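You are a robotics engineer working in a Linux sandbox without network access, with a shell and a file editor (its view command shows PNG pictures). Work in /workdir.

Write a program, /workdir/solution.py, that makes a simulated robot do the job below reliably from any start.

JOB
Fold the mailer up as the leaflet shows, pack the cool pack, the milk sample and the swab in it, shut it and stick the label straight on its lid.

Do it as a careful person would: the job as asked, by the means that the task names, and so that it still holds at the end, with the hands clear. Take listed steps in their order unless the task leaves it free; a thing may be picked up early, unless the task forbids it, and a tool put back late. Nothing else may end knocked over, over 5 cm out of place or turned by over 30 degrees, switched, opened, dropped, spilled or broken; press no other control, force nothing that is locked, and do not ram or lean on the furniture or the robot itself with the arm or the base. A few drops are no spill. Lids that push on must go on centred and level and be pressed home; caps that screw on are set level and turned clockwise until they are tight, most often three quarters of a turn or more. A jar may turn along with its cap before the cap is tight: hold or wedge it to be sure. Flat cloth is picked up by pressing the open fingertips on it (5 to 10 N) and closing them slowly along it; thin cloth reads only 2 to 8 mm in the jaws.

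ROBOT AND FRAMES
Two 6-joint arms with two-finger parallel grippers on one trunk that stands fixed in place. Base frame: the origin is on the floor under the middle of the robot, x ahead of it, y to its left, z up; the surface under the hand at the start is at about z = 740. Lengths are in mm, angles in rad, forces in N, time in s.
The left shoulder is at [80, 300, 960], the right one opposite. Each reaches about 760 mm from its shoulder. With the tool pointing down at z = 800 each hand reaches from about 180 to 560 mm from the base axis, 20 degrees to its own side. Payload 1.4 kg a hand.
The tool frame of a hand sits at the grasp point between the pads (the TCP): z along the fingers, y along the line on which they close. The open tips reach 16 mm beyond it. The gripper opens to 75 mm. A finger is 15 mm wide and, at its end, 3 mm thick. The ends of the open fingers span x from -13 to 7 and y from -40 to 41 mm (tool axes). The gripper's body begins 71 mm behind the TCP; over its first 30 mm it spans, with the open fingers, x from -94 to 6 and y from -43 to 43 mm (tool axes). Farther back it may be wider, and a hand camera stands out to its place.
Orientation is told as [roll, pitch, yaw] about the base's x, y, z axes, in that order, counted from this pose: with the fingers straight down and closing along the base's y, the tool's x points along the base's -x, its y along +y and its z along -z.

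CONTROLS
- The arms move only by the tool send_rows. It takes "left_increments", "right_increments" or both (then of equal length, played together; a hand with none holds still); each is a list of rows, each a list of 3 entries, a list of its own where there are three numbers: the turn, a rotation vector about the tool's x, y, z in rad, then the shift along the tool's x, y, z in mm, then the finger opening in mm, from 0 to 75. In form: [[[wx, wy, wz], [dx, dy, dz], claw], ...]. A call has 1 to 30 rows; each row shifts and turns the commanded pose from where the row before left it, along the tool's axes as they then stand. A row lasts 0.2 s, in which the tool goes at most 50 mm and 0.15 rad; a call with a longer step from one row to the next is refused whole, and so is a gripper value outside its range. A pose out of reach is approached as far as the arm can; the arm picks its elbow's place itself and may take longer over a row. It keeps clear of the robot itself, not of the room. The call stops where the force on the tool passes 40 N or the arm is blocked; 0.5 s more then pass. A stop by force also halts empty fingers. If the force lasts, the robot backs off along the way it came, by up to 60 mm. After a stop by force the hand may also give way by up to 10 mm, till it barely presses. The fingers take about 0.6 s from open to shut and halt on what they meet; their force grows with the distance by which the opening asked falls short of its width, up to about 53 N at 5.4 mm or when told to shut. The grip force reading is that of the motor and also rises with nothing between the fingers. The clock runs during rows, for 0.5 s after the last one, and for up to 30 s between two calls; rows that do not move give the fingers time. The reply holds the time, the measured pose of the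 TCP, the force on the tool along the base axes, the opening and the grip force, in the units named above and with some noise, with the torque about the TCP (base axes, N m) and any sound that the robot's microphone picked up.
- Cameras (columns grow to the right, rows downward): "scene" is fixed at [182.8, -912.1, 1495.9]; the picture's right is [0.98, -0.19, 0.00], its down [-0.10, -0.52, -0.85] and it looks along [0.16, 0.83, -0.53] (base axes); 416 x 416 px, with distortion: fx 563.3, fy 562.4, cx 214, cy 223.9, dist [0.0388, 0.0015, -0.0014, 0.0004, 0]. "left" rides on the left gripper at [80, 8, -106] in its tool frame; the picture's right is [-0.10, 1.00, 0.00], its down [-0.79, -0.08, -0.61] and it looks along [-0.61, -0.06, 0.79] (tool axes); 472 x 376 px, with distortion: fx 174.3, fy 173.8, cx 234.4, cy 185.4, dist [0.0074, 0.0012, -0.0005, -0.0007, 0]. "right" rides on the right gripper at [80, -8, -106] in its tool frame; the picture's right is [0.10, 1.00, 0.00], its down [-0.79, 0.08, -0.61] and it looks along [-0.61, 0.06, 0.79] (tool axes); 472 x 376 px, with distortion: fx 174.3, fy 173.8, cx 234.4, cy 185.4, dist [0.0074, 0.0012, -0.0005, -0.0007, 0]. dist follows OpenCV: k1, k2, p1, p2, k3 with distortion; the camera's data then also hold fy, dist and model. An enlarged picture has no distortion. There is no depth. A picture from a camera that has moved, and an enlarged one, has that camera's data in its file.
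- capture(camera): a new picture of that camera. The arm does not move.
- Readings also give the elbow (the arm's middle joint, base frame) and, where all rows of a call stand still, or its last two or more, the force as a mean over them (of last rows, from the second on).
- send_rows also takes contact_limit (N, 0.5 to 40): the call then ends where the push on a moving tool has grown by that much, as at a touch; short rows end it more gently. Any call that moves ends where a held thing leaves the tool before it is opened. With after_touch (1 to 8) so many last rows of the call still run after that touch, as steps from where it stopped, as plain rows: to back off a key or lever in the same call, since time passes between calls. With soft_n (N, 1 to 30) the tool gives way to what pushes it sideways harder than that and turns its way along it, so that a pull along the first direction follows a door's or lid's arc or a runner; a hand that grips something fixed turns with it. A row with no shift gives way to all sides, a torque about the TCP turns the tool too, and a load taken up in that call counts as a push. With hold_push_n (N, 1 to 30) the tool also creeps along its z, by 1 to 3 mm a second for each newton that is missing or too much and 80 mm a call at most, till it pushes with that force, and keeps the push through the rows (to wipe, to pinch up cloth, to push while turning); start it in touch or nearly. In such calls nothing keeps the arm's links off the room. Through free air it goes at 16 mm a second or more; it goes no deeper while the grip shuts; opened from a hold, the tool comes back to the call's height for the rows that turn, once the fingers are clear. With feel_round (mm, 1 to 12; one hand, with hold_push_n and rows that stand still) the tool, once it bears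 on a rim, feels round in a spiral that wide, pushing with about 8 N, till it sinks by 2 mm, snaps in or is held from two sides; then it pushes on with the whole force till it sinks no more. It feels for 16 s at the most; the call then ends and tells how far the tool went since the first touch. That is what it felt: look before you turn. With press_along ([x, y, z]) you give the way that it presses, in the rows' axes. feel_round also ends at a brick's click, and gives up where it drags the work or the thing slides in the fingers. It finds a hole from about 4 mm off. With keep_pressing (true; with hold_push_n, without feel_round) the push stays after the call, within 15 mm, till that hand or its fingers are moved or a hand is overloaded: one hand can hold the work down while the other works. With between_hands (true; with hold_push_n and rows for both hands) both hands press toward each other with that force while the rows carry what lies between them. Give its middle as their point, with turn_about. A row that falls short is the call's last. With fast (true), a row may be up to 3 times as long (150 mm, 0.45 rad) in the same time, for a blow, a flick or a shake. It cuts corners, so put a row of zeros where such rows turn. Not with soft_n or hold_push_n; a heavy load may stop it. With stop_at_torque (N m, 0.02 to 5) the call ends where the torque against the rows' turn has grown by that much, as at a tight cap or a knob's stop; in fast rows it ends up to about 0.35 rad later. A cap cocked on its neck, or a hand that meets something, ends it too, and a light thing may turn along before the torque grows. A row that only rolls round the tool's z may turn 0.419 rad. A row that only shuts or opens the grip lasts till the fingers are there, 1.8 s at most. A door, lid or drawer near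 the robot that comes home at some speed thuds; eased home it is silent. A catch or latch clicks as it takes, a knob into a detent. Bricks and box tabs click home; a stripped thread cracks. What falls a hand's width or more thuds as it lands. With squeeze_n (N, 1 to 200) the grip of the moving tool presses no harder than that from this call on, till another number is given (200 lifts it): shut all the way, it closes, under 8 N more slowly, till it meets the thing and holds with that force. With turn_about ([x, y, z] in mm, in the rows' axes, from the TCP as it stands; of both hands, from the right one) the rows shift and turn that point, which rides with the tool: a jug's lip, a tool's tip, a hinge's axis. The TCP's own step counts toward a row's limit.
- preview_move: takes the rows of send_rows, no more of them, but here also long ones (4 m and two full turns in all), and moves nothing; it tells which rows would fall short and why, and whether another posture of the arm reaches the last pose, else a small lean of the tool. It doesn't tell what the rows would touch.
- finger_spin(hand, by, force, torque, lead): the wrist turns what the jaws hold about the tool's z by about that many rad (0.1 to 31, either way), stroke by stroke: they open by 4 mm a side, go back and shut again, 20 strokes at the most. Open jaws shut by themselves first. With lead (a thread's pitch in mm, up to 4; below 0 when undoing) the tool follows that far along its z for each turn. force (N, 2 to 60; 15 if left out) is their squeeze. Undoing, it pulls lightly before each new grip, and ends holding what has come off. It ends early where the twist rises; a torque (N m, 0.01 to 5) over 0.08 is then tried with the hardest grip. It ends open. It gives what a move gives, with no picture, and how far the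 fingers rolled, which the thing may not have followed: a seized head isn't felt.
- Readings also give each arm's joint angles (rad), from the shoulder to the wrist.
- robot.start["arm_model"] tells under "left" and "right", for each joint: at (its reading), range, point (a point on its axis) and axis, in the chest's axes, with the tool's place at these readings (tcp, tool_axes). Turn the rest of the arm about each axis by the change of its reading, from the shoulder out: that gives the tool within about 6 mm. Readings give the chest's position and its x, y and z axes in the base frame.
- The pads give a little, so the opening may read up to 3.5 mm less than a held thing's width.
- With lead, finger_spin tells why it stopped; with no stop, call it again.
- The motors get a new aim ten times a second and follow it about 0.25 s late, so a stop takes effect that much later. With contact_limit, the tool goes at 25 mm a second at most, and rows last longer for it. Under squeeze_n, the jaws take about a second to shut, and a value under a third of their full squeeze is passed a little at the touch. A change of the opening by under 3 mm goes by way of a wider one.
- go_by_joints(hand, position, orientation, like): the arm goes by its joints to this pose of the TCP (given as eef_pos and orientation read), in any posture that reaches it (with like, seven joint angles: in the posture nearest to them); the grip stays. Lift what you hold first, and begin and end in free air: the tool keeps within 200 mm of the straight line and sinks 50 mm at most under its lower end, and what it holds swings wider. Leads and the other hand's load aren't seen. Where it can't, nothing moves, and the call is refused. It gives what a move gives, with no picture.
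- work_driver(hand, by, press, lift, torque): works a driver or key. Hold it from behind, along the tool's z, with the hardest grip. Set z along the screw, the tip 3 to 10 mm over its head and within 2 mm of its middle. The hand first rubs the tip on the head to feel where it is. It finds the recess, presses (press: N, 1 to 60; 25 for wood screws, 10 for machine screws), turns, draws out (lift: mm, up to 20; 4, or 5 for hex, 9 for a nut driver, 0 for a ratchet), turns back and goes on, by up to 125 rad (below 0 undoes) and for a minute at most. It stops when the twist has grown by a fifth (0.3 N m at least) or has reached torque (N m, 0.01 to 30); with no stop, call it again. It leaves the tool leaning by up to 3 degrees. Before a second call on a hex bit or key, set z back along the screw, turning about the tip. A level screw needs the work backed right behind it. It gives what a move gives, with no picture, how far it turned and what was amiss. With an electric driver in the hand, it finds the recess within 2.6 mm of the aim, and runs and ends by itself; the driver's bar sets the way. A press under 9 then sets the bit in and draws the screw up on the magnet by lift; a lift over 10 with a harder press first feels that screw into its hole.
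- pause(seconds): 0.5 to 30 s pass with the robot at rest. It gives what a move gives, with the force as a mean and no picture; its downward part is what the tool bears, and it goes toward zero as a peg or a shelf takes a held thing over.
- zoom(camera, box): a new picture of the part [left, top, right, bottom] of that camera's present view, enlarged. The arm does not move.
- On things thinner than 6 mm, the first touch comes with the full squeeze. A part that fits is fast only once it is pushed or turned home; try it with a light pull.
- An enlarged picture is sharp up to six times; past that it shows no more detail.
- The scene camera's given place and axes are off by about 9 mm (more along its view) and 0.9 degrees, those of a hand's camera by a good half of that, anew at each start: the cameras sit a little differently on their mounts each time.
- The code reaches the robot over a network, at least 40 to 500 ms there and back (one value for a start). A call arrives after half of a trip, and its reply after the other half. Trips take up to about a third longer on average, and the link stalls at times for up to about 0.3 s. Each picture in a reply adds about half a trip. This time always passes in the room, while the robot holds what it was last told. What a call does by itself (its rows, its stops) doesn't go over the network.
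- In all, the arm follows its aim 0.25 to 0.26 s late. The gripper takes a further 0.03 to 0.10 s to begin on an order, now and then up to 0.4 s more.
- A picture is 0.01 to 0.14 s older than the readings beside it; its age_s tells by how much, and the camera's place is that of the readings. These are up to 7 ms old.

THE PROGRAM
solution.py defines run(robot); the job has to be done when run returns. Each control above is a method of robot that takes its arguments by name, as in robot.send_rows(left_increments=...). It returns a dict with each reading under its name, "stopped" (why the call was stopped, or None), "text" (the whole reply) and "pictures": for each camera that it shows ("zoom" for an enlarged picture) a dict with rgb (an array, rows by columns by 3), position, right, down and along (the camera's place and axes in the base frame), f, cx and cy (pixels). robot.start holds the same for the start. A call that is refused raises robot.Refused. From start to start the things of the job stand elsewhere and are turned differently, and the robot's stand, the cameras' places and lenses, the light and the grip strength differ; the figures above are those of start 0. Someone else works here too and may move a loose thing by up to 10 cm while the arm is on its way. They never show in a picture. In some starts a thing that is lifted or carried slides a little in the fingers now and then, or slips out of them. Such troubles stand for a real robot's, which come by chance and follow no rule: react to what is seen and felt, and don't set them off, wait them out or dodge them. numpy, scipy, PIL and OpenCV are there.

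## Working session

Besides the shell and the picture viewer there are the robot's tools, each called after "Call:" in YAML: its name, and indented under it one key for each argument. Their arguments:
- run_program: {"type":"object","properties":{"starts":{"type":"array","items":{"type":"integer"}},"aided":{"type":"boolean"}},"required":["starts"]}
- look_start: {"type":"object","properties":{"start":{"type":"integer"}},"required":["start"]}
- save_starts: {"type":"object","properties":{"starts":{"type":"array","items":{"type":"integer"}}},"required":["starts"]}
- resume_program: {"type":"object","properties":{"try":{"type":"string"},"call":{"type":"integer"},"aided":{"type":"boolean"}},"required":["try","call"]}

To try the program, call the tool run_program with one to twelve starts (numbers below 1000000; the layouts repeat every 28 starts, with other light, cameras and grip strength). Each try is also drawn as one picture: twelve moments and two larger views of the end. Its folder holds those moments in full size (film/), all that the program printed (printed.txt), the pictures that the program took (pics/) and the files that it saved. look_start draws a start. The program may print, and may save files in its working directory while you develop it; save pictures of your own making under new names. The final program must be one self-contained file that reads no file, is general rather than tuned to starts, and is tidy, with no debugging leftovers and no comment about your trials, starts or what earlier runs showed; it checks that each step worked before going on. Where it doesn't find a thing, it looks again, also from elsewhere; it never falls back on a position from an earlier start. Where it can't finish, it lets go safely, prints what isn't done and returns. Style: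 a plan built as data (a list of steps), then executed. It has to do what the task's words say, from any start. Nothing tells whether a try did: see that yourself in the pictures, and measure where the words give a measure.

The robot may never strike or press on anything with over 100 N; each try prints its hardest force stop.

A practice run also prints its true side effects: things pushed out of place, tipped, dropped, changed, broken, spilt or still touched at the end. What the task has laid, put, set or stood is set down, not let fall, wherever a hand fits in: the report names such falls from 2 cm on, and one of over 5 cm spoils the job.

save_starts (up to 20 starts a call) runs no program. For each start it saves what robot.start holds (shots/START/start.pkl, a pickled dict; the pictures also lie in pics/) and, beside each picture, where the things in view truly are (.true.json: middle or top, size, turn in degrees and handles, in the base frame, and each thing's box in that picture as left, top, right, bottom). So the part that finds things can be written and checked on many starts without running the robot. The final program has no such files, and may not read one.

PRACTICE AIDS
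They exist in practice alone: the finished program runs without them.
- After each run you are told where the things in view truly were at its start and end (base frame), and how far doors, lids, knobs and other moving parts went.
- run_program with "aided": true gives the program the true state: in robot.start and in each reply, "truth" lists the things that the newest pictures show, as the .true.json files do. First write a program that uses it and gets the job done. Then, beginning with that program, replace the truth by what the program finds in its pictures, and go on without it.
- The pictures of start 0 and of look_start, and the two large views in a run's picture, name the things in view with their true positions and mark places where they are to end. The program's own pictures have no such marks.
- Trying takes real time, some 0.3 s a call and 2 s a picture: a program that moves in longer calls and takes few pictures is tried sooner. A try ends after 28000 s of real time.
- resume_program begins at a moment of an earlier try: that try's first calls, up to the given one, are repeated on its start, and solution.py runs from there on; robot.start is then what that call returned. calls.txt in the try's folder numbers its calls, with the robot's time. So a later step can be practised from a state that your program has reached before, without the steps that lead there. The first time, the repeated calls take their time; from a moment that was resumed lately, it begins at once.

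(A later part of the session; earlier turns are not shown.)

Call:
run_program:
  starts: [168,169,170,172,175,178,180,181,188,192,194,195]
  aided: true

```text
start 168: the program ran to its end; ended at 1267 s after 723 calls; force stops 0; side effects: none; picture: runs/102_start168/film.png
truly, at the start (base frame, mm): mailer middle [294.0, 23.0, 741.0], turned -97.0 degrees; cool pack middle [495.0, 251.0, 750.0], turned -66.0 degrees; mailer inside top [297.0, 23.0, 743.0], turned -97.0 degrees; milk sample middle [392.0, 452.0, 757.0], turned 160.0 degrees; swab middle [280.0, 365.0, 748.0], turned -108.0 degrees; label middle [495.0, -201.0, 815.0], turned -89.0 degrees; mailer left inner wall middle [317.0, 211.0, 741.0], turned to 0.0 degrees (shut 90.0, open 0.0); mailer left wall top middle [313.0, 178.0, 741.0], turned to 0.0 degrees (shut 90.0, open 0.0); mailer right outer wall middle [278.0, -97.0, 741.0], turned to -0.0 degrees (shut 90.0, open 0.0); mailer front wall middle [205.0, 35.0, 741.0], turned to -0.0 degrees (shut 90.0, open 0.0); mailer left outer wall middle [309.0, 144.0, 741.0], turned to -0.0 degrees (shut 90.0, open 0.0); mailer right front ear middle [192.0, -78.0, 741.0], turned to -0.0 degrees (shut 90.0, open 0.0); mailer back wall middle [382.0, 12.0, 741.0], turned to -0.0 degrees (shut 90.0, open 0.0); mailer left front ear middle [220.0, 147.0, 741.0], turned to -0.0 degrees (shut 90.0, open 0.0); mailer right wall top middle [274.0, -131.0, 741.0], turned to 0.0 degrees (shut 90.0, open 0.0); mailer right back ear middle [367.0, -100.0, 741.0], turned to 0.0 degrees (shut 90.0, open 0.0)
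truly, at the end (base frame, mm): mailer middle [364.0, 28.0, 741.0], turned -91.0 degrees; cool pack middle [366.0, -1.0, 753.0], turned 1.0 degrees; mailer inside top [368.0, 28.0, 743.0], turned -91.0 degrees; milk sample middle [359.0, 67.0, 760.0], turned 158.0 degrees; label middle [367.0, 12.0, 802.0], turned -91.0 degrees; mailer left wall top middle [366.0, 115.0, 803.0], turned to 81.2 degrees (shut 90.0, open 0.0); mailer left front ear middle [331.0, 116.0, 772.0], turned to 89.5 degrees (shut 90.0, open 0.0); mailer left outer wall middle [366.0, 119.0, 772.0], turned to 89.6 degrees (shut 90.0, open 0.0); mailer left inner wall middle [366.0, 112.0, 774.0], turned to 98.1 degrees (shut 90.0, open 0.0); mailer left lid wing middle [374.0, 105.0, 777.0], turned to 94.0 degrees (shut 90.0, open 0.0); mailer left back ear middle [402.0, 115.0, 773.0], turned to 89.5 degrees (shut 90.0, open 0.0); black lead middle [338.0, -480.0, 743.0]; black plug middle [457.0, -446.0, 746.0], turned -90.0 degrees; label feeder middle [533.0, -201.0, 777.0], turned -89.0 degrees; mailer right wall top middle [363.0, -60.0, 803.0], turned to 84.7 degrees (shut 90.0, open 0.0); mailer right outer wall middle [363.0, -63.0, 772.0], turned to 89.5 degrees (shut 90.0, open 0.0)
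truly, parts that move: mailer left inner wall turns from 90 (shut) to 0 (open) degrees: 0 at the start, 0 to 99.6 on the way, 98.1 at the end; mailer left wall top turns from 90 (shut) to 0 (open) degrees: 0 at the start, -0.2 to 89.1 on the way, 81.2 at the end; mailer right outer wall turns from 90 (shut) to 0 (open) degrees: -0 at the start, -0 to 90.5 on the way, 89.5 at the end; mailer front wall turns from 90 (shut) to 0 (open) degrees: -0 at the start, -0 to 149.9 on the way, 86 at the end; mailer left outer wall turns from 90 (shut) to 0 (open) degrees: -0 at the start, -11.5 to 90.6 on the way, 89.6 at the end; mailer right front ear turns from 90 (shut) to 0 (open) degrees: -0 at the start, -40.2 to 154.6 on the way, 89.5 at the end; mailer back wall turns from 90 (shut) to 0 (open) degrees: -0 at the start, -0 to 91 on the way, 83.8 at the end; mailer left front ear turns from 90 (shut) to 0 (open) degrees: -0 at the start, -40.2 to 149.5 on the way, 89.5 at the end

start 169: the program ran to its end; ended at 1421 s after 783 calls; force stops 0; side effects: none; picture: runs/102_start169/film.png
truly, at the start (base frame, mm): mailer middle [327.0, -90.0, 741.0], turned -94.0 degrees; cool pack middle [417.0, 232.0, 750.0], turned -113.0 degrees; mailer inside top [331.0, -90.0, 743.0], turned -94.0 degrees; milk sample middle [509.0, 301.0, 757.0], turned -104.0 degrees; swab middle [538.0, 145.0, 748.0], turned 26.0 degrees; label middle [498.0, -356.0, 815.0], turned -96.0 degrees; mailer right outer wall middle [318.0, -211.0, 741.0], turned to -0.0 degrees (shut 90.0, open 0.0); mailer right back ear middle [406.0, -210.0, 741.0], turned to 0.0 degrees (shut 90.0, open 0.0); mailer right wall top middle [315.0, -245.0, 741.0], turned to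 0.0 degrees (shut 90.0, open 0.0); mailer back wall middle [416.0, -97.0, 741.0], turned to -0.0 degrees (shut 90.0, open 0.0); mailer right inner wall middle [312.0, -278.0, 741.0], turned to 0.0 degrees (shut 90.0, open 0.0); mailer right front ear middle [230.0, -196.0, 741.0], turned to -0.0 degrees (shut 90.0, open 0.0); mailer right lid wing middle [497.0, -205.0, 741.0], turned to 0.0 degrees (shut 90.0, open 0.0); mailer left inner wall middle [341.0, 98.0, 741.0], turned to 0.0 degrees (shut 90.0, open 0.0); mailer front wall middle [238.0, -83.0, 741.0], turned to 0.0 degrees (shut 90.0, open 0.0); mailer lid middle [504.0, -104.0, 741.0], turned to -0.0 degrees (shut 90.0, open 0.0)
truly, at the end (base frame, mm): mailer middle [380.0, 31.0, 741.0], turned -94.0 degrees; cool pack middle [386.0, 5.0, 753.0], turned 175.0 degrees; mailer inside top [384.0, 31.0, 743.0], turned -94.0 degrees; milk sample middle [377.0, 73.0, 760.0], turned -41.0 degrees; swab middle [381.0, 17.0, 771.0], turned -48.0 degrees; label middle [378.0, 19.0, 801.0], turned -94.0 degrees; mailer left wall top middle [386.0, 119.0, 803.0], turned to 89.3 degrees (shut 90.0, open 0.0); mailer left front ear middle [351.0, 121.0, 773.0], turned to 89.5 degrees (shut 90.0, open 0.0); mailer left outer wall middle [386.0, 122.0, 772.0], turned to 89.5 degrees (shut 90.0, open 0.0); mailer left inner wall middle [385.0, 115.0, 773.0], turned to 90.0 degrees (shut 90.0, open 0.0); mailer left lid wing middle [393.0, 108.0, 777.0], turned to 94.0 degrees (shut 90.0, open 0.0); mailer left back ear middle [421.0, 116.0, 773.0], turned to 89.5 degrees (shut 90.0, open 0.0); label feeder middle [536.0, -359.0, 777.0], turned -96.0 degrees; mailer right wall top middle [374.0, -57.0, 803.0],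 turned to 89.9 degrees (shut 90.0, open 0.0); mailer right outer wall middle [374.0, -60.0, 772.0], turned to 89.5 degrees (shut 90.0, open 0.0); mailer right front ear middle [339.0, -54.0, 773.0], turned to 89.5 degrees (shut 90.0, open 0.0)
truly, parts that move: mailer right outer wall turns from 90 (shut) to 0 (open) degrees: -0 at the start, -0 to 90.7 on the way, 89.5 at the end; mailer right back ear turns from 90 (shut) to 0 (open) degrees: 0 at the start, 0 to 151.9 on the way, 89.5 at the end; mailer right wall top turns from 90 (shut) to 0 (open) degrees: 0 at the start, 0 to 98.5 on the way, 89.9 at the end; mailer back wall turns from 90 (shut) to 0 (open) degrees: -0 at the start, -0 to 92 on the way, 84.3 at the end; mailer right inner wall turns from 90 (shut) to 0 (open) degrees: 0 at the start, 0 to 98.7 on the way, 89.4 at the end; mailer right front ear turns from 90 (shut) to 0 (open) degrees: -0 at the start, -44.9 to 154.2 on the way, 89.5 at the end; mailer right lid wing turns from 90 (shut) to 0 (open) degrees: 0 at the start, -6.3 to 158.5 on the way, 93.6 at the end; mailer left inner wall turns from 90 (shut) to 0 (open) degrees: 0 at the start, 0 to 99.8 on the way, 90 at the end

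start 170: the program ran to its end; ended at 1535 s after 971 calls; force stops 0; side effects: none; picture: runs/102_start170/film.png
truly, at the start (base frame, mm): mailer middle [290.0, -57.0, 741.0], turned -139.0 degrees; cool pack middle [219.0, 200.0, 750.0], turned 179.0 degrees; mailer inside top [293.0, -60.0, 743.0], turned -139.0 degrees; milk sample middle [226.0, 309.0, 757.0], turned -147.0 degrees; swab middle [348.0, 209.0, 748.0], turned 150.0 degrees; label middle [239.0, -478.0, 815.0], turned -68.0 degrees; mailer back wall middle [349.0, -124.0, 741.0], turned to -0.0 degrees (shut 90.0, open 0.0); mailer left back ear middle [434.0, -49.0, 741.0], turned to 0.0 degrees (shut 90.0, open 0.0); mailer left outer wall middle [382.0, 23.0, 741.0], turned to -0.0 degrees (shut 90.0, open 0.0); mailer right back ear middle [262.0, -198.0, 741.0], turned to 0.0 degrees (shut 90.0, open 0.0); mailer lid middle [406.0, -191.0, 741.0], turned to -0.0 degrees (shut 90.0, open 0.0); mailer right outer wall middle [198.0, -136.0, 741.0], turned to -0.0 degrees (shut 90.0, open 0.0); mailer front wall middle [232.0, 11.0, 741.0], turned to 0.0 degrees (shut 90.0, open 0.0); mailer left wall top middle [408.0, 45.0, 741.0], turned to 0.0 degrees (shut 90.0, open 0.0); mailer right wall top middle [173.0, -158.0, 741.0], turned to 0.0 degrees (shut 90.0, open 0.0); mailer left lid wing middle [484.0, -125.0, 741.0], turned to 0.0 degrees (shut 90.0, open 0.0)
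truly, at the end (base frame, mm): mailer middle [392.0, -7.0, 741.0], turned -68.0 degrees; mailer inside top [395.0, -6.0, 743.0], turned -68.0 degrees; swab middle [401.0, -23.0, 771.0], turned 159.0 degrees; label middle [399.0, -18.0, 802.0], turned -67.0 degrees; label feeder middle [274.0, -464.0, 777.0], turned -68.0 degrees; mailer left wall top middle [359.0, 74.0, 803.0], turned to 90.4 degrees (shut 90.0, open 0.0); mailer right wall top middle [424.0, -88.0, 802.0], turned to 93.1 degrees (shut 90.0, open 0.0); mailer left back ear middle [392.0, 88.0, 773.0], turned to 89.5 degrees (shut 90.0, open 0.0); mailer right front ear middle [392.0, -101.0, 773.0], turned to 89.5 degrees (shut 90.0, open 0.0); mailer left outer wall middle [358.0, 77.0, 772.0], turned to 89.5 degrees (shut 90.0, open 0.0); mailer left lid wing middle [369.0, 68.0, 777.0], turned to 93.7 degrees (shut 90.0, open 0.0); mailer left inner wall middle [360.0, 71.0, 772.0], turned to 89.0 degrees (shut 90.0, open 0.0); mailer right outer wall middle [426.0, -91.0, 772.0], turned to 89.5 degrees (shut 90.0, open 0.0); mailer left front ear middle [326.0, 61.0, 773.0], turned to 89.5 degrees (shut 90.0, open 0.0); mailer right inner wall middle [423.0, -85.0, 772.0], turned to 86.2 degrees (shut 90.0, open 0.0); mailer right lid wing middle [427.0, -77.0, 777.0], turned to 92.4 degrees (shut 90.0, open 0.0)
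truly, parts that move: mailer back wall turns from 90 (shut) to 0 (open) degrees: -0 at the start, -0 to 88.8 on the way, 84.8 at the end; mailer left back ear turns from 90 (shut) to 0 (open) degrees: 0 at the start, 0 to 147 on the way, 89.5 at the end; mailer left outer wall turns from 90 (shut) to 0 (open) degrees: -0 at the start, -0 to 90.5 on the way, 89.5 at the end; mailer right back ear turns from 90 (shut) to 0 (open) degrees: 0 at the start, 0 to 149.3 on the way, 89.5 at the end; mailer lid turns from 90 (shut) to 0 (open) degrees: -0 at the start, -1.3 to 97.5 on the way, 97.4 at the end; mailer right outer wall turns from 90 (shut) to 0 (open) degrees: -0 at the start, -0 to 90.4 on the way, 89.5 at the end; mailer front wall turns from 90 (shut) to 0 (open) degrees: 0 at the start, 0 to 147.4 on the way, 85.2 at the end; mailer left wall top turns from 90 (shut) to 0 (open) degrees: 0 at the start, -1.5 to 95.9 on the way, 90.4 at the end

start 172: the program ran to its end; ended at 1481 s after 882 calls; force stops 1, the hardest at 40 N; side effects: none; picture: runs/102_start172/film.png
truly, at the start (base frame, mm): mailer middle [255.0, 9.0, 741.0], turned -81.0 degrees; cool pack middle [357.0, 257.0, 750.0], turned 172.0 degrees; mailer inside top [259.0, 10.0, 743.0], turned -81.0 degrees; milk sample middle [493.0, 211.0, 757.0], turned -135.0 degrees; swab middle [452.0, 363.0, 748.0], turned 145.0 degrees; label middle [485.0, -282.0, 815.0], turned -130.0 degrees; mailer right outer wall middle [273.0, -111.0, 741.0], turned to -0.0 degrees (shut 90.0, open 0.0); mailer left inner wall middle [226.0, 196.0, 741.0], turned to 0.0 degrees (shut 90.0, open 0.0); mailer left back ear middle [325.0, 135.0, 741.0], turned to 0.0 degrees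 (shut 90.0, open 0.0); mailer left wall top middle [231.0, 163.0, 741.0], turned to 0.0 degrees (shut 90.0, open 0.0); mailer right wall top middle [278.0, -144.0, 741.0], turned to 0.0 degrees (shut 90.0, open 0.0); mailer right back ear middle [359.0, -90.0, 741.0], turned to 0.0 degrees (shut 90.0, open 0.0); mailer right front ear middle [185.0, -116.0, 741.0], turned to -0.0 degrees (shut 90.0, open 0.0); mailer left outer wall middle [237.0, 129.0, 741.0], turned to -0.0 degrees (shut 90.0, open 0.0); mailer left lid wing middle [416.0, 137.0, 741.0], turned to 0.0 degrees (shut 90.0, open 0.0); mailer back wall middle [343.0, 23.0, 741.0], turned to -0.0 degrees (shut 90.0, open 0.0)
truly, at the end (base frame, mm): mailer middle [357.0, 21.0, 741.0], turned -95.0 degrees; cool pack middle [360.0, -8.0, 753.0], turned 175.0 degrees; mailer inside top [361.0, 21.0, 743.0], turned -95.0 degrees; milk sample middle [346.0, 60.0, 760.0], turned -55.0 degrees; swab middle [357.0, 1.0, 771.0], turned 135.0 degrees; label middle [360.0, 10.0, 801.0], turned -95.0 degrees; mailer left wall top middle [364.0, 108.0, 803.0], turned to 87.9 degrees (shut 90.0, open 0.0); label feeder middle [514.0, -306.0, 777.0], turned -130.0 degrees; mailer left front ear middle [330.0, 111.0, 773.0], turned to 89.5 degrees (shut 90.0, open 0.0); mailer left outer wall middle [365.0, 112.0, 772.0], turned to 89.5 degrees (shut 90.0, open 0.0); mailer left inner wall middle [364.0, 105.0, 773.0], turned to 91.4 degrees (shut 90.0, open 0.0); mailer left lid wing middle [371.0, 99.0, 777.0], turned to 91.2 degrees (shut 90.0, open 0.0); mailer left back ear middle [400.0, 105.0, 773.0], turned to 89.5 degrees (shut 90.0, open 0.0); mailer right wall top middle [350.0, -67.0, 803.0], turned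 to 87.7 degrees (shut 90.0, open 0.0); mailer right outer wall middle [349.0, -70.0, 772.0], turned to 89.5 degrees (shut 90.0, open 0.0); black plug middle [407.0, -496.0, 746.0], turned -90.0 degrees
truly, parts that move: mailer right outer wall turns from 90 (shut) to 0 (open) degrees: -0 at the start, -0 to 90.5 on the way, 89.5 at the end; mailer left inner wall turns from 90 (shut) to 0 (open) degrees: 0 at the start, -0.6 to 98.3 on the way, 91.4 at the end; mailer left back ear turns from 90 (shut) to 0 (open) degrees: 0 at the start, 0 to 147.5 on the way, 89.5 at the end; mailer left wall top turns from 90 (shut) to 0 (open) degrees: 0 at the start, -0.6 to 94.6 on the way, 87.9 at the end; mailer right wall top turns from 90 (shut) to 0 (open) degrees: 0 at the start, -1.6 to 95.9 on the way, 87.7 at the end; mailer right back ear turns from 90 (shut) to 0 (open) degrees: 0 at the start, 0 to 151.2 on the way, 89.5 at the end; mailer right front ear turns from 90 (shut) to 0 (open) degrees: -0 at the start, -69 to 153.9 on the way, 89.5 at the end; mailer left outer wall turns from 90 (shut) to 0 (open) degrees: -0 at the start, -0 to 90.5 on the way, 89.5 at the end

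start 175: the program ran to its end; ended at 1393 s after 639 calls; force stops 1, the hardest at 40 N; side effects: none; picture: runs/102_start175/film.png
truly, at the start (base frame, mm): mailer middle [392.0, -43.0, 741.0], turned -83.0 degrees; cool pack middle [525.0, 230.0, 750.0], turned 53.0 degrees; mailer inside top [396.0, -42.0, 743.0], turned -83.0 degrees; milk sample middle [261.0, 276.0, 757.0], turned -55.0 degrees; swab middle [453.0, 373.0, 748.0], turned -63.0 degrees; label middle [358.0, -398.0, 815.0], turned -78.0 degrees; mailer front wall middle [303.0, -53.0, 741.0], turned to 0.0 degrees (shut 90.0, open 0.0); mailer right front ear middle [318.0, -166.0, 741.0], turned to -0.0 degrees (shut 90.0, open 0.0); mailer right outer wall middle [406.0, -163.0, 741.0], turned to -0.0 degrees (shut 90.0, open 0.0); mailer right wall top middle [411.0, -197.0, 741.0], turned to 0.0 degrees (shut 90.0, open 0.0); mailer left front ear middle [291.0, 60.0, 741.0], turned to -0.0 degrees (shut 90.0, open 0.0); mailer right inner wall middle [415.0, -230.0, 741.0], turned to 0.0 degrees (shut 90.0, open 0.0); mailer left inner wall middle [369.0, 145.0, 741.0], turned to 0.0 degrees (shut 90.0, open 0.0); mailer back wall middle [481.0, -32.0, 741.0], turned to -0.0 degrees (shut 90.0, open 0.0); mailer left wall top middle [373.0, 112.0, 741.0], turned to 0.0 degrees (shut 90.0, open 0.0); mailer left outer wall middle [377.0, 78.0, 741.0], turned to -0.0 degrees (shut 90.0, open 0.0)
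truly, at the end (base frame, mm): mailer middle [377.0, -9.0, 741.0], turned -74.0 degrees; cool pack middle [385.0, -35.0, 753.0], turned -164.0 degrees; mailer inside top [381.0, -8.0, 743.0], turned -74.0 degrees; swab middle [379.0, -26.0, 771.0], turned -27.0 degrees; label middle [386.0, -22.0, 802.0], turned -74.0 degrees; label feeder middle [395.0, -390.0, 777.0], turned -78.0 degrees; mailer left wall top middle [352.0, 75.0, 803.0], turned to 89.5 degrees (shut 90.0, open 0.0); mailer right wall top middle [402.0, -93.0, 802.0], turned to 90.5 degrees (shut 90.0, open 0.0); mailer right front ear middle [368.0, -103.0, 773.0], turned to 89.5 degrees (shut 90.0, open 0.0); mailer left back ear middle [387.0, 85.0, 773.0], turned to 89.5 degrees (shut 90.0, open 0.0); mailer left outer wall middle [351.0, 78.0, 772.0], turned to 89.5 degrees (shut 90.0, open 0.0); mailer right outer wall middle [403.0, -96.0, 772.0], turned to 89.5 degrees (shut 90.0, open 0.0); mailer left inner wall middle [353.0, 72.0, 773.0], turned to 89.8 degrees (shut 90.0, open 0.0); mailer left lid wing middle [362.0, 68.0, 777.0], turned to 93.6 degrees (shut 90.0, open 0.0); mailer right inner wall middle [401.0, -90.0, 772.0], turned to 88.8 degrees (shut 90.0, open 0.0); mailer left front ear middle [319.0, 65.0, 773.0], turned to 89.5 degrees (shut 90.0, open 0.0)
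truly, parts that move: mailer front wall turns from 90 (shut) to 0 (open) degrees: 0 at the start, 0 to 149.1 on the way, 85.8 at the end; mailer right front ear turns from 90 (shut) to 0 (open) degrees: -0 at the start, -36.9 to 156 on the way, 89.5 at the end; mailer right outer wall turns from 90 (shut) to 0 (open) degrees: -0 at the start, -0.1 to 90.5 on the way, 89.5 at the end; mailer right wall top turns from 90 (shut) to 0 (open) degrees: 0 at the start, -0.1 to 98.7 on the way, 90.5 at the end; mailer left front ear turns from 90 (shut) to 0 (open) degrees: -0 at the start, -36.9 to 147.7 on the way, 89.5 at the end; mailer right inner wall turns from 90 (shut) to 0 (open) degrees: 0 at the start, -0.1 to 99.3 on the way, 88.8 at the end; mailer left inner wall turns from 90 (shut) to 0 (open) degrees: 0 at the start, -0.1 to 99.3 on the way, 89.8 at the end; mailer back wall turns from 90 (shut) to 0 (open) degrees: -0 at the start, -0 to 90.8 on the way, 84.3 at the end

start 178: the program ran to its end; ended at 1323 s after 635 calls; force stops 0; side effects: none; picture: runs/102_start178/film.png
truly, at the start (base frame, mm): mailer middle [320.0, -18.0, 741.0], turned -105.0 degrees; cool pack middle [420.0, 240.0, 750.0], turned 73.0 degrees; mailer inside top [324.0, -19.0, 743.0], turned -105.0 degrees; milk sample middle [519.0, 135.0, 757.0], turned -54.0 degrees; swab middle [599.0, 239.0, 748.0], turned -113.0 degrees; label middle [535.0, -385.0, 815.0], turned -75.0 degrees; mailer right outer wall middle [289.0, -135.0, 741.0], turned to -0.0 degrees (shut 90.0, open 0.0); mailer right back ear middle [376.0, -150.0, 741.0], turned to 0.0 degrees (shut 90.0, open 0.0); mailer right wall top middle [280.0, -168.0, 741.0], turned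 to 0.0 degrees (shut 90.0, open 0.0); mailer back wall middle [407.0, -41.0, 741.0], turned to -0.0 degrees (shut 90.0, open 0.0); mailer right front ear middle [206.0, -105.0, 741.0], turned to -0.0 degrees (shut 90.0, open 0.0); mailer right inner wall middle [271.0, -200.0, 741.0], turned to 0.0 degrees (shut 90.0, open 0.0); mailer front wall middle [234.0, 5.0, 741.0], turned to 0.0 degrees (shut 90.0, open 0.0); mailer right lid wing middle [466.0, -162.0, 741.0], turned to 0.0 degrees (shut 90.0, open 0.0); mailer lid middle [492.0, -63.0, 741.0], turned to -0.0 degrees (shut 90.0, open 0.0); mailer left outer wall middle [351.0, 100.0, 741.0], turned to -0.0 degrees (shut 90.0, open 0.0)
truly, at the end (base frame, mm): mailer middle [355.0, 8.0, 741.0], turned -96.0 degrees; cool pack middle [362.0, -20.0, 753.0], turned -6.0 degrees; mailer inside top [359.0, 8.0, 743.0], turned -96.0 degrees; milk sample middle [353.0, 50.0, 760.0], turned -64.0 degrees; swab middle [352.0, -6.0, 771.0], turned 130.0 degrees; label middle [357.0, -5.0, 802.0], turned -95.0 degrees; mailer left wall top middle [365.0, 95.0, 803.0], turned to 88.2 degrees (shut 90.0, open 0.0); mailer right wall top middle [346.0, -79.0, 802.0], turned to 91.4 degrees (shut 90.0, open 0.0); mailer left front ear middle [330.0, 99.0, 773.0], turned to 89.5 degrees (shut 90.0, open 0.0); mailer left outer wall middle [366.0, 99.0, 772.0], turned to 89.5 degrees (shut 90.0, open 0.0); mailer left inner wall middle [365.0, 91.0, 773.0], turned to 91.1 degrees (shut 90.0, open 0.0); mailer left lid wing middle [371.0, 85.0, 777.0], turned to 94.1 degrees (shut 90.0, open 0.0); mailer right outer wall middle [345.0, -82.0, 772.0], turned to 89.5 degrees (shut 90.0, open 0.0); mailer left back ear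 middle [401.0, 91.0, 773.0], turned to 89.5 degrees (shut 90.0, open 0.0); mailer right back ear middle [381.0, -83.0, 773.0], turned to 89.5 degrees (shut 90.0, open 0.0); mailer right inner wall middle [346.0, -75.0, 772.0], turned to 87.9 degrees (shut 90.0, open 0.0)
truly, parts that move: mailer right outer wall turns from 90 (shut) to 0 (open) degrees: -0 at the start, -0 to 90.5 on the way, 89.5 at the end; mailer right back ear turns from 90 (shut) to 0 (open) degrees: 0 at the start, 0 to 151.5 on the way, 89.5 at the end; mailer right wall top turns from 90 (shut) to 0 (open) degrees: 0 at the start, 0 to 98.4 on the way, 91.4 at the end; mailer back wall turns from 90 (shut) to 0 (open) degrees: -0 at the start, -0 to 91.3 on the way, 84.5 at the end; mailer right front ear turns from 90 (shut) to 0 (open) degrees: -0 at the start, -43.8 to 154.7 on the way, 89.5 at the end; mailer right inner wall turns from 90 (shut) to 0 (open) degrees: 0 at the start, 0 to 102.2 on the way, 87.9 at the end; mailer front wall turns from 90 (shut) to 0 (open) degrees: 0 at the start, 0 to 150.8 on the way, 85.5 at the end; mailer right lid wing turns from 90 (shut) to 0 (open) degrees: 0 at the start, -1.4 to 156.9 on the way, 92.5 at the end

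start 180: the program ran to its end; ended at 1092 s after 608 calls; force stops 0; side effects: none; picture: runs/102_start180/film.png
truly, at the start (base frame, mm): mailer middle [355.0, 21.0, 741.0], turned -73.0 degrees; cool pack middle [363.0, 416.0, 750.0], turned -104.0 degrees; mailer inside top [359.0, 22.0, 743.0], turned -73.0 degrees; milk sample middle [533.0, 256.0, 757.0], turned 48.0 degrees; swab middle [436.0, 261.0, 748.0], turned 73.0 degrees; label middle [440.0, -296.0, 815.0], turned -96.0 degrees; mailer left inner wall middle [299.0, 201.0, 741.0], turned to 0.0 degrees (shut 90.0, open 0.0); black lead middle [338.0, -480.0, 743.0]; mailer left wall top middle [309.0, 170.0, 741.0], turned to 0.0 degrees (shut 90.0, open 0.0); mailer left outer wall middle [319.0, 137.0, 741.0], turned to -0.0 degrees (shut 90.0, open 0.0); mailer left back ear middle [405.0, 156.0, 741.0], turned to 0.0 degrees (shut 90.0, open 0.0); black plug middle [457.0, -446.0, 746.0], turned -90.0 degrees; mailer left lid wing middle [495.0, 171.0, 741.0], turned to 0.0 degrees (shut 90.0, open 0.0); mailer left front ear middle [237.0, 104.0, 741.0], turned to -0.0 degrees (shut 90.0, open 0.0); label feeder middle [478.0, -300.0, 777.0], turned -96.0 degrees; red lead middle [338.0, -590.0, 743.0]
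truly, at the end (base frame, mm): mailer middle [396.0, 78.0, 782.0], turned -78.0 degrees; cool pack middle [363.0, 416.0, 750.0], turned -104.0 degrees; mailer inside top [399.0, 78.0, 780.0], turned -78.0 degrees; milk sample middle [539.0, 305.0, 757.0], turned 49.0 degrees; swab middle [501.0, 379.0, 748.0], turned 0.0 degrees; label middle [440.0, -296.0, 815.0], turned -96.0 degrees; mailer left inner wall middle [363.0, 262.0, 790.0], turned to 18.4 degrees (shut 90.0, open 0.0); mailer left front ear middle [371.0, 164.0, 832.0], turned to 85.7 degrees (shut 90.0, open 0.0); mailer left wall top middle [363.0, 230.0, 783.0], turned to 0.0 degrees (shut 90.0, open 0.0); mailer left outer wall middle [370.0, 196.0, 782.0], turned to 0.6 degrees (shut 90.0, open 0.0); label feeder middle [478.0, -300.0, 777.0], turned -96.0 degrees; mailer front wall middle [369.0, 72.0, 847.0], turned to 80.4 degrees (shut 90.0, open 0.0); mailer left back ear middle [447.0, 180.0, 768.0], turned to 87.7 degrees (shut 90.0, open 0.0); black lead middle [338.0, -480.0, 743.0]; black plug middle [457.0, -446.0, 746.0], turned -90.0 degrees; mailer left lid wing middle [533.0, 212.0, 742.0], turned to -0.3 degrees (shut 90.0, open 0.0)
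truly, parts that move: mailer left inner wall turns from 90 (shut) to 0 (open) degrees: 0 at the start, -0.8 to 43.9 on the way, 18.4 at the end; mailer left wall top turns from 90 (shut) to 0 (open) degrees: 0 at the start, -1.7 to 14.9 on the way, 0 at the end; mailer left outer wall turns from 90 (shut) to 0 (open) degrees: -0 at the start, -0 to 2.3 on the way, 0.6 at the end; mailer left back ear turns from 90 (shut) to 0 (open) degrees: 0 at the start, 0 to 148.9 on the way, 87.7 at the end; mailer left lid wing turns from 90 (shut) to 0 (open) degrees: 0 at the start, -0.5 to 0.4 on the way, -0.3 at the end; mailer left front ear turns from 90 (shut) to 0 (open) degrees: -0 at the start, -48.4 to 147.2 on the way, 85.7 at the end; mailer right inner wall turns from 90 (shut) to 0 (open) degrees: 0 at the start, -0.1 to 120.4 on the way, 72.8 at the end; mailer right wall top turns from 90 (shut) to 0 (open) degrees: 0 at the start, -0.1 to 69.5 on the way, 29.6 at the end

start 181: the program ran to its end; ended at 1271 s after 755 calls; force stops 0; side effects: none; picture: runs/102_start181/film.png
truly, at the start (base frame, mm): mailer middle [344.0, -38.0, 741.0], turned -128.0 degrees; cool pack middle [333.0, 300.0, 750.0], turned -135.0 degrees; mailer inside top [348.0, -41.0, 743.0], turned -128.0 degrees; milk sample middle [222.0, 245.0, 757.0], turned 148.0 degrees; swab middle [497.0, 265.0, 748.0], turned -24.0 degrees; label middle [375.0, -403.0, 815.0], turned -84.0 degrees; mailer right outer wall middle [270.0, -134.0, 741.0], turned to -0.0 degrees (shut 90.0, open 0.0); mailer left front ear middle [344.0, 106.0, 741.0], turned to -0.0 degrees (shut 90.0, open 0.0); mailer right back ear middle [345.0, -182.0, 741.0], turned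 to 0.0 degrees (shut 90.0, open 0.0); mailer back wall middle [415.0, -93.0, 741.0], turned to -0.0 degrees (shut 90.0, open 0.0); mailer right wall top middle [249.0, -161.0, 741.0], turned to 0.0 degrees (shut 90.0, open 0.0); mailer right front ear middle [205.0, -74.0, 741.0], turned to -0.0 degrees (shut 90.0, open 0.0); mailer front wall middle [274.0, 17.0, 741.0], turned to 0.0 degrees (shut 90.0, open 0.0); mailer right inner wall middle [229.0, -187.0, 741.0], turned to 0.0 degrees (shut 90.0, open 0.0); mailer left inner wall middle [460.0, 111.0, 741.0], turned to 0.0 degrees (shut 90.0, open 0.0); mailer left wall top middle [440.0, 85.0, 741.0], turned to 0.0 degrees (shut 90.0, open 0.0)
truly, at the end (base frame, mm): mailer middle [373.0, -7.0, 741.0], turned -72.0 degrees; cool pack middle [389.0, -32.0, 753.0], turned -160.0 degrees; mailer inside top [377.0, -5.0, 743.0], turned -72.0 degrees; swab middle [380.0, -25.0, 771.0], turned -23.0 degrees; label middle [383.0, -17.0, 802.0], turned -71.0 degrees; label feeder middle [413.0, -399.0, 777.0], turned -84.0 degrees; mailer right wall top middle [401.0, -90.0, 802.0], turned to 92.7 degrees (shut 90.0, open 0.0); mailer left wall top middle [346.0, 77.0, 803.0], turned to 90.1 degrees (shut 90.0, open 0.0); mailer right front ear middle [367.0, -101.0, 773.0], turned to 89.5 degrees (shut 90.0, open 0.0); mailer left back ear middle [380.0, 88.0, 773.0], turned to 89.5 degrees (shut 90.0, open 0.0); mailer right outer wall middle [402.0, -93.0, 772.0], turned to 89.5 degrees (shut 90.0, open 0.0); mailer left outer wall middle [345.0, 80.0, 772.0], turned to 89.5 degrees (shut 90.0, open 0.0); mailer right inner wall middle [399.0, -86.0, 772.0], turned to 86.6 degrees (shut 90.0, open 0.0);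 mailer left lid wing middle [356.0, 70.0, 777.0], turned to 91.9 degrees (shut 90.0, open 0.0); mailer left inner wall middle [347.0, 73.0, 772.0], turned to 89.2 degrees (shut 90.0, open 0.0); mailer right lid wing middle [404.0, -78.0, 778.0], turned to 96.4 degrees (shut 90.0, open 0.0)
truly, parts that move: mailer right outer wall turns from 90 (shut) to 0 (open) degrees: -0 at the start, -0 to 90.5 on the way, 89.5 at the end; mailer left front ear turns from 90 (shut) to 0 (open) degrees: -0 at the start, -56.7 to 149 on the way, 89.5 at the end; mailer right back ear turns from 90 (shut) to 0 (open) degrees: 0 at the start, 0 to 150.4 on the way, 89.5 at the end; mailer back wall turns from 90 (shut) to 0 (open) degrees: -0 at the start, -0 to 90.8 on the way, 84.8 at the end; mailer right wall top turns from 90 (shut) to 0 (open) degrees: 0 at the start, -0.2 to 98.2 on the way, 92.7 at the end; mailer right front ear turns from 90 (shut) to 0 (open) degrees: -0 at the start, -56.7 to 157.5 on the way, 89.5 at the end; mailer front wall turns from 90 (shut) to 0 (open) degrees: 0 at the start, 0 to 154.4 on the way, 85.6 at the end; mailer right inner wall turns from 90 (shut) to 0 (open) degrees: 0 at the start, 0 to 99.7 on the way, 86.6 at the end

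start 188: the program ran to its end; ended at 1237 s after 687 calls; force stops 0; side effects: none; picture: runs/102_start188/film.png
truly, at the start (base frame, mm): mailer middle [322.0, -101.0, 741.0], turned -90.0 degrees; cool pack middle [577.0, 114.0, 750.0], turned -100.0 degrees; mailer inside top [326.0, -101.0, 743.0], turned -90.0 degrees; milk sample middle [313.0, 180.0, 757.0], turned 135.0 degrees; swab middle [430.0, 139.0, 748.0], turned 157.0 degrees; label middle [342.0, -446.0, 815.0], turned -122.0 degrees; mailer left inner wall middle [323.0, 88.0, 741.0], turned to 0.0 degrees (shut 90.0, open 0.0); mailer right outer wall middle [321.0, -222.0, 741.0], turned to -0.0 degrees (shut 90.0, open 0.0); mailer left wall top middle [323.0, 55.0, 741.0], turned to 0.0 degrees (shut 90.0, open 0.0); mailer right wall top middle [321.0, -256.0, 741.0], turned to 0.0 degrees (shut 90.0, open 0.0); mailer left outer wall middle [323.0, 21.0, 741.0], turned to -0.0 degrees (shut 90.0, open 0.0); mailer right back ear middle [410.0, -215.0, 741.0], turned to 0.0 degrees (shut 90.0, open 0.0); mailer right inner wall middle [321.0, -289.0, 741.0], turned to 0.0 degrees (shut 90.0, open 0.0); mailer right front ear middle [233.0, -214.0, 741.0], turned to -0.0 degrees (shut 90.0, open 0.0); mailer left back ear middle [411.0, 12.0, 741.0], turned to 0.0 degrees (shut 90.0, open 0.0); mailer left front ear middle [234.0, 13.0, 741.0], turned to -0.0 degrees (shut 90.0, open 0.0)
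truly, at the end (base frame, mm): mailer middle [365.0, 20.0, 741.0], turned -103.0 degrees; cool pack middle [363.0, -11.0, 753.0], turned -14.0 degrees; mailer inside top [369.0, 19.0, 743.0], turned -103.0 degrees; swab middle [362.0, -1.0, 771.0], turned 123.0 degrees; label middle [364.0, 7.0, 801.0], turned -103.0 degrees; mailer left wall top middle [384.0, 106.0, 803.0], turned to 88.2 degrees (shut 90.0, open 0.0); label feeder middle [374.0, -466.0, 777.0], turned -122.0 degrees; mailer left front ear middle [350.0, 113.0, 773.0], turned to 89.5 degrees (shut 90.0, open 0.0); mailer left outer wall middle [385.0, 109.0, 772.0], turned to 89.5 degrees (shut 90.0, open 0.0); mailer left inner wall middle [383.0, 102.0, 773.0], turned to 91.2 degrees (shut 90.0, open 0.0); mailer right wall top middle [345.0, -66.0, 803.0], turned to 90.0 degrees (shut 90.0, open 0.0); mailer left lid wing middle [389.0, 93.0, 777.0], turned to 95.9 degrees (shut 90.0, open 0.0); mailer left back ear middle [419.0, 97.0, 773.0], turned to 89.5 degrees (shut 90.0, open 0.0); mailer right back ear middle [380.0, -73.0, 773.0], turned to 89.5 degrees (shut 90.0, open 0.0); mailer right outer wall middle [344.0, -69.0, 772.0], turned to 89.5 degrees (shut 90.0, open 0.0); mailer right lid wing middle [354.0, -58.0, 777.0], turned to 91.9 degrees (shut 90.0, open 0.0)
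truly, parts that move: mailer left inner wall turns from 90 (shut) to 0 (open) degrees: 0 at the start, 0 to 99.8 on the way, 91.2 at the end; mailer right outer wall turns from 90 (shut) to 0 (open) degrees: -0 at the start, -0 to 90.5 on the way, 89.5 at the end; mailer left wall top turns from 90 (shut) to 0 (open) degrees: 0 at the start, 0 to 94.4 on the way, 88.2 at the end; mailer right wall top turns from 90 (shut) to 0 (open) degrees: 0 at the start, 0 to 91.7 on the way, 90 at the end; mailer left outer wall turns from 90 (shut) to 0 (open) degrees: -0 at the start, -0 to 91.2 on the way, 89.5 at the end; mailer right back ear turns from 90 (shut) to 0 (open) degrees: 0 at the start, 0 to 151.4 on the way, 89.5 at the end; mailer right inner wall turns from 90 (shut) to 0 (open) degrees: 0 at the start, 0 to 100 on the way, 89.3 at the end; mailer right front ear turns from 90 (shut) to 0 (open) degrees: -0 at the start, -51.1 to 155.1 on the way, 89.5 at the end

start 192: the program ran to its end; ended at 1250 s after 751 calls; force stops 0; side effects: none; picture: runs/102_start192/film.png
truly, at the start (base frame, mm): mailer middle [286.0, -107.0, 741.0], turned -106.0 degrees; cool pack middle [310.0, 281.0, 750.0], turned 20.0 degrees; mailer inside top [290.0, -108.0, 743.0], turned -106.0 degrees; milk sample middle [266.0, 157.0, 757.0], turned 73.0 degrees; swab middle [477.0, 161.0, 748.0], turned 125.0 degrees; label middle [436.0, -439.0, 815.0], turned -102.0 degrees; mailer right back ear middle [340.0, -241.0, 741.0], turned to 0.0 degrees (shut 90.0, open 0.0); mailer left inner wall middle [339.0, 74.0, 741.0], turned to 0.0 degrees (shut 90.0, open 0.0); mailer back wall middle [373.0, -132.0, 741.0], turned to -0.0 degrees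 (shut 90.0, open 0.0); mailer right outer wall middle [253.0, -224.0, 741.0], turned to -0.0 degrees (shut 90.0, open 0.0); mailer left wall top middle [330.0, 42.0, 741.0], turned to 0.0 degrees (shut 90.0, open 0.0); mailer right lid wing middle [429.0, -255.0, 741.0], turned to 0.0 degrees (shut 90.0, open 0.0); mailer right wall top middle [243.0, -256.0, 741.0], turned to 0.0 degrees (shut 90.0, open 0.0); mailer left outer wall middle [320.0, 10.0, 741.0], turned to -0.0 degrees (shut 90.0, open 0.0); mailer lid middle [457.0, -157.0, 741.0], turned to -0.0 degrees (shut 90.0, open 0.0); mailer left front ear middle [233.0, 27.0, 741.0], turned to -0.0 degrees (shut 90.0, open 0.0)
truly, at the end (base frame, mm): mailer middle [356.0, 20.0, 741.0], turned -100.0 degrees; cool pack middle [360.0, -4.0, 753.0], turned -10.0 degrees; mailer inside top [360.0, 20.0, 743.0], turned -100.0 degrees; swab middle [358.0, 3.0, 771.0], turned 127.0 degrees; label middle [349.0, 9.0, 801.0], turned -99.0 degrees; mailer left wall top middle [371.0, 107.0, 803.0], turned to 81.1 degrees (shut 90.0, open 0.0); mailer left front ear middle [337.0, 113.0, 773.0], turned to 89.5 degrees (shut 90.0, open 0.0); mailer left outer wall middle [372.0, 110.0, 772.0], turned to 89.6 degrees (shut 90.0, open 0.0); mailer left inner wall middle [371.0, 103.0, 774.0], turned to 98.1 degrees (shut 90.0, open 0.0); mailer left lid wing middle [377.0, 96.0, 777.0], turned to 93.5 degrees (shut 90.0, open 0.0); label feeder middle [473.0, -447.0, 777.0], turned -102.0 degrees; mailer left back ear middle [407.0, 100.0, 773.0], turned to 89.5 degrees (shut 90.0, open 0.0); mailer right wall top middle [341.0, -66.0, 803.0], turned to 87.7 degrees (shut 90.0, open 0.0); mailer right outer wall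 middle [341.0, -69.0, 772.0], turned to 89.5 degrees (shut 90.0, open 0.0); mailer right back ear middle [376.0, -72.0, 773.0], turned to 89.5 degrees (shut 90.0, open 0.0); mailer right inner wall middle [342.0, -62.0, 773.0], turned to 91.6 degrees (shut 90.0, open 0.0)
truly, parts that move: mailer right back ear turns from 90 (shut) to 0 (open) degrees: 0 at the start, 0 to 149.7 on the way, 89.5 at the end; mailer left inner wall turns from 90 (shut) to 0 (open) degrees: 0 at the start, 0 to 100.4 on the way, 98.1 at the end; mailer back wall turns from 90 (shut) to 0 (open) degrees: -0 at the start, -0 to 90.9 on the way, 84.2 at the end; mailer right outer wall turns from 90 (shut) to 0 (open) degrees: -0 at the start, -0 to 90.6 on the way, 89.5 at the end; mailer left wall top turns from 90 (shut) to 0 (open) degrees: 0 at the start, -0.6 to 93.6 on the way, 81.1 at the end; mailer right lid wing turns from 90 (shut) to 0 (open) degrees: 0 at the start, 0 to 162.4 on the way, 95.7 at the end; mailer right wall top turns from 90 (shut) to 0 (open) degrees: 0 at the start, -0.3 to 92.2 on the way, 87.7 at the end; mailer left outer wall turns from 90 (shut) to 0 (open) degrees: -0 at the start, -0 to 90.8 on the way, 89.6 at the end

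start 194: the program ran to its end; ended at 1306 s after 731 calls; force stops 0; side effects: none; picture: runs/102_start194/film.png
truly, at the start (base frame, mm): mailer middle [397.0, 40.0, 741.0], turned -154.0 degrees; cool pack middle [367.0, 236.0, 750.0], turned -41.0 degrees; mailer inside top [399.0, 37.0, 743.0], turned -154.0 degrees; milk sample middle [258.0, 228.0, 757.0], turned -53.0 degrees; swab middle [500.0, 269.0, 748.0], turned 155.0 degrees; label middle [498.0, -419.0, 815.0], turned -117.0 degrees; mailer right back ear middle [334.0, -89.0, 741.0], turned to 0.0 degrees (shut 90.0, open 0.0); mailer right outer wall middle [288.0, -13.0, 741.0], turned to -0.0 degrees (shut 90.0, open 0.0); mailer right wall top middle [257.0, -28.0, 741.0], turned to 0.0 degrees (shut 90.0, open 0.0); mailer right lid wing middle [384.0, -165.0, 741.0], turned to 0.0 degrees (shut 90.0, open 0.0); mailer right inner wall middle [228.0, -43.0, 741.0], turned to 0.0 degrees (shut 90.0, open 0.0); mailer back wall middle [436.0, -40.0, 741.0], turned to -0.0 degrees (shut 90.0, open 0.0); mailer lid middle [475.0, -119.0, 741.0], turned to -0.0 degrees (shut 90.0, open 0.0); mailer right front ear middle [256.0, 69.0, 741.0], turned to -0.0 degrees (shut 90.0, open 0.0); mailer front wall middle [358.0, 120.0, 741.0], turned to 0.0 degrees (shut 90.0, open 0.0); mailer tuck flap middle [512.0, -195.0, 741.0], turned to -0.0 degrees (shut 90.0, open 0.0)
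truly, at the end (base frame, mm): mailer middle [365.0, 6.0, 741.0], turned -91.0 degrees; cool pack middle [367.0, -24.0, 753.0], turned -3.0 degrees; mailer inside top [369.0, 6.0, 743.0], turned -91.0 degrees; swab middle [369.0, -17.0, 771.0], turned 134.0 degrees; label middle [370.0, -7.0, 802.0], turned -91.0 degrees; mailer left wall top middle [368.0, 94.0, 802.0], turned to 91.7 degrees (shut 90.0, open 0.0); mailer right wall top middle [363.0, -82.0, 802.0], turned to 91.5 degrees (shut 90.0, open 0.0); mailer left front ear middle [332.0, 95.0, 773.0], turned to 89.5 degrees (shut 90.0, open 0.0); mailer left outer wall middle [368.0, 97.0, 772.0], turned to 89.5 degrees (shut 90.0, open 0.0); mailer left inner wall middle [367.0, 90.0, 772.0], turned to 87.6 degrees (shut 90.0, open 0.0); mailer left lid wing middle [375.0, 84.0, 777.0], turned to 92.1 degrees (shut 90.0, open 0.0); mailer left back ear middle [403.0, 93.0, 773.0], turned to 89.5 degrees (shut 90.0, open 0.0); mailer right outer wall middle [363.0, -85.0, 772.0], turned to 89.5 degrees (shut 90.0, open 0.0); mailer right front ear middle [328.0, -81.0, 773.0], turned to 89.5 degrees (shut 90.0, open 0.0); mailer right inner wall middle [363.0, -78.0, 772.0], turned to 87.8 degrees (shut 90.0, open 0.0); mailer right back ear middle [399.0, -83.0, 773.0], turned to 89.5 degrees (shut 90.0, open 0.0)
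truly, parts that move: mailer right back ear turns from 90 (shut) to 0 (open) degrees: 0 at the start, 0 to 151.1 on the way, 89.5 at the end; mailer right outer wall turns from 90 (shut) to 0 (open) degrees: -0 at the start, -0 to 90.5 on the way, 89.5 at the end; mailer right wall top turns from 90 (shut) to 0 (open) degrees: 0 at the start, -0.2 to 98.7 on the way, 91.5 at the end; mailer right lid wing turns from 90 (shut) to 0 (open) degrees: 0 at the start, 0 to 160.1 on the way, 94.6 at the end; mailer right inner wall turns from 90 (shut) to 0 (open) degrees: 0 at the start, 0 to 99.2 on the way, 87.8 at the end; mailer back wall turns from 90 (shut) to 0 (open) degrees: -0 at the start, -0 to 89.4 on the way, 84.6 at the end; mailer lid turns from 90 (shut) to 0 (open) degrees: -0 at the start, -0.2 to 97.8 on the way, 97.7 at the end; mailer right front ear turns from 90 (shut) to 0 (open) degrees: -0 at the start, -45.3 to 157 on the way, 89.5 at the end

start 195: the program ran to its end; ended at 1337 s after 790 calls; force stops 0; side effects: none; picture: runs/102_start195/film.png
truly, at the start (base frame, mm): mailer middle [273.0, -6.0, 741.0], turned -112.0 degrees; cool pack middle [350.0, 280.0, 750.0], turned -177.0 degrees; mailer inside top [277.0, -7.0, 743.0], turned -112.0 degrees; milk sample middle [227.0, 316.0, 757.0], turned 172.0 degrees; swab middle [521.0, 151.0, 748.0], turned 177.0 degrees; label middle [519.0, -383.0, 815.0], turned -52.0 degrees; mailer left inner wall middle [345.0, 169.0, 741.0], turned to 0.0 degrees (shut 90.0, open 0.0); mailer left wall top middle [332.0, 138.0, 741.0], turned to 0.0 degrees (shut 90.0, open 0.0); mailer left outer wall middle [320.0, 107.0, 741.0], turned to -0.0 degrees (shut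 90.0, open 0.0); mailer left front ear middle [235.0, 133.0, 741.0], turned to -0.0 degrees (shut 90.0, open 0.0); mailer right outer wall middle [227.0, -118.0, 741.0], turned to -0.0 degrees (shut 90.0, open 0.0); mailer left back ear middle [398.0, 66.0, 741.0], turned to 0.0 degrees (shut 90.0, open 0.0); mailer back wall middle [356.0, -40.0, 741.0], turned to -0.0 degrees (shut 90.0, open 0.0); mailer front wall middle [191.0, 28.0, 741.0], turned to 0.0 degrees (shut 90.0, open 0.0); mailer right back ear middle [311.0, -144.0, 741.0], turned to 0.0 degrees (shut 90.0, open 0.0); mailer right wall top middle [214.0, -149.0, 741.0], turned to 0.0 degrees (shut 90.0, open 0.0)
truly, at the end (base frame, mm): mailer middle [375.0, -14.0, 741.0], turned -70.0 degrees; cool pack middle [389.0, -42.0, 753.0], turned -158.0 degrees; mailer inside top [379.0, -13.0, 743.0], turned -70.0 degrees; milk sample middle [361.0, 22.0, 760.0], turned -167.0 degrees; swab middle [387.0, -35.0, 771.0], turned 160.0 degrees; label middle [385.0, -24.0, 802.0], turned -71.0 degrees; mailer right wall top middle [405.0, -97.0, 803.0], turned to 86.3 degrees (shut 90.0, open 0.0); mailer left wall top middle [346.0, 69.0, 803.0], turned to 88.2 degrees (shut 90.0, open 0.0); mailer right front ear middle [371.0, -109.0, 773.0], turned to 89.5 degrees (shut 90.0, open 0.0); mailer left back ear middle [379.0, 81.0, 773.0], turned to 89.5 degrees (shut 90.0, open 0.0); mailer right outer wall middle [406.0, -100.0, 772.0], turned to 89.5 degrees (shut 90.0, open 0.0); mailer left outer wall middle [344.0, 72.0, 772.0], turned to 89.5 degrees (shut 90.0, open 0.0); mailer right inner wall middle [404.0, -93.0, 773.0], turned to 93.1 degrees (shut 90.0, open 0.0); mailer left lid wing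 middle [356.0, 62.0, 777.0], turned to 92.9 degrees (shut 90.0, open 0.0); label feeder middle [549.0, -360.0, 777.0], turned -52.0 degrees; mailer left inner wall middle [347.0, 65.0, 773.0], turned to 91.1 degrees (shut 90.0, open 0.0)
truly, parts that move: mailer left inner wall turns from 90 (shut) to 0 (open) degrees: 0 at the start, 0 to 108.5 on the way, 91.1 at the end; mailer left wall top turns from 90 (shut) to 0 (open) degrees: 0 at the start, 0 to 92 on the way, 88.2 at the end; mailer left outer wall turns from 90 (shut) to 0 (open) degrees: -0 at the start, -0 to 90.7 on the way, 89.5 at the end; mailer left front ear turns from 90 (shut) to 0 (open) degrees: -0 at the start, -56.4 to 147.8 on the way, 89.5 at the end; mailer right outer wall turns from 90 (shut) to 0 (open) degrees: -0 at the start, -0 to 90.4 on the way, 89.5 at the end; mailer left back ear turns from 90 (shut) to 0 (open) degrees: 0 at the start, 0 to 150.5 on the way, 89.5 at the end; mailer back wall turns from 90 (shut) to 0 (open) degrees: -0 at the start, -0 to 91.4 on the way, 84 at the end; mailer front wall turns from 90 (shut) to 0 (open) degrees: 0 at the start, 0 to 154.4 on the way, 85.1 at the end
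```

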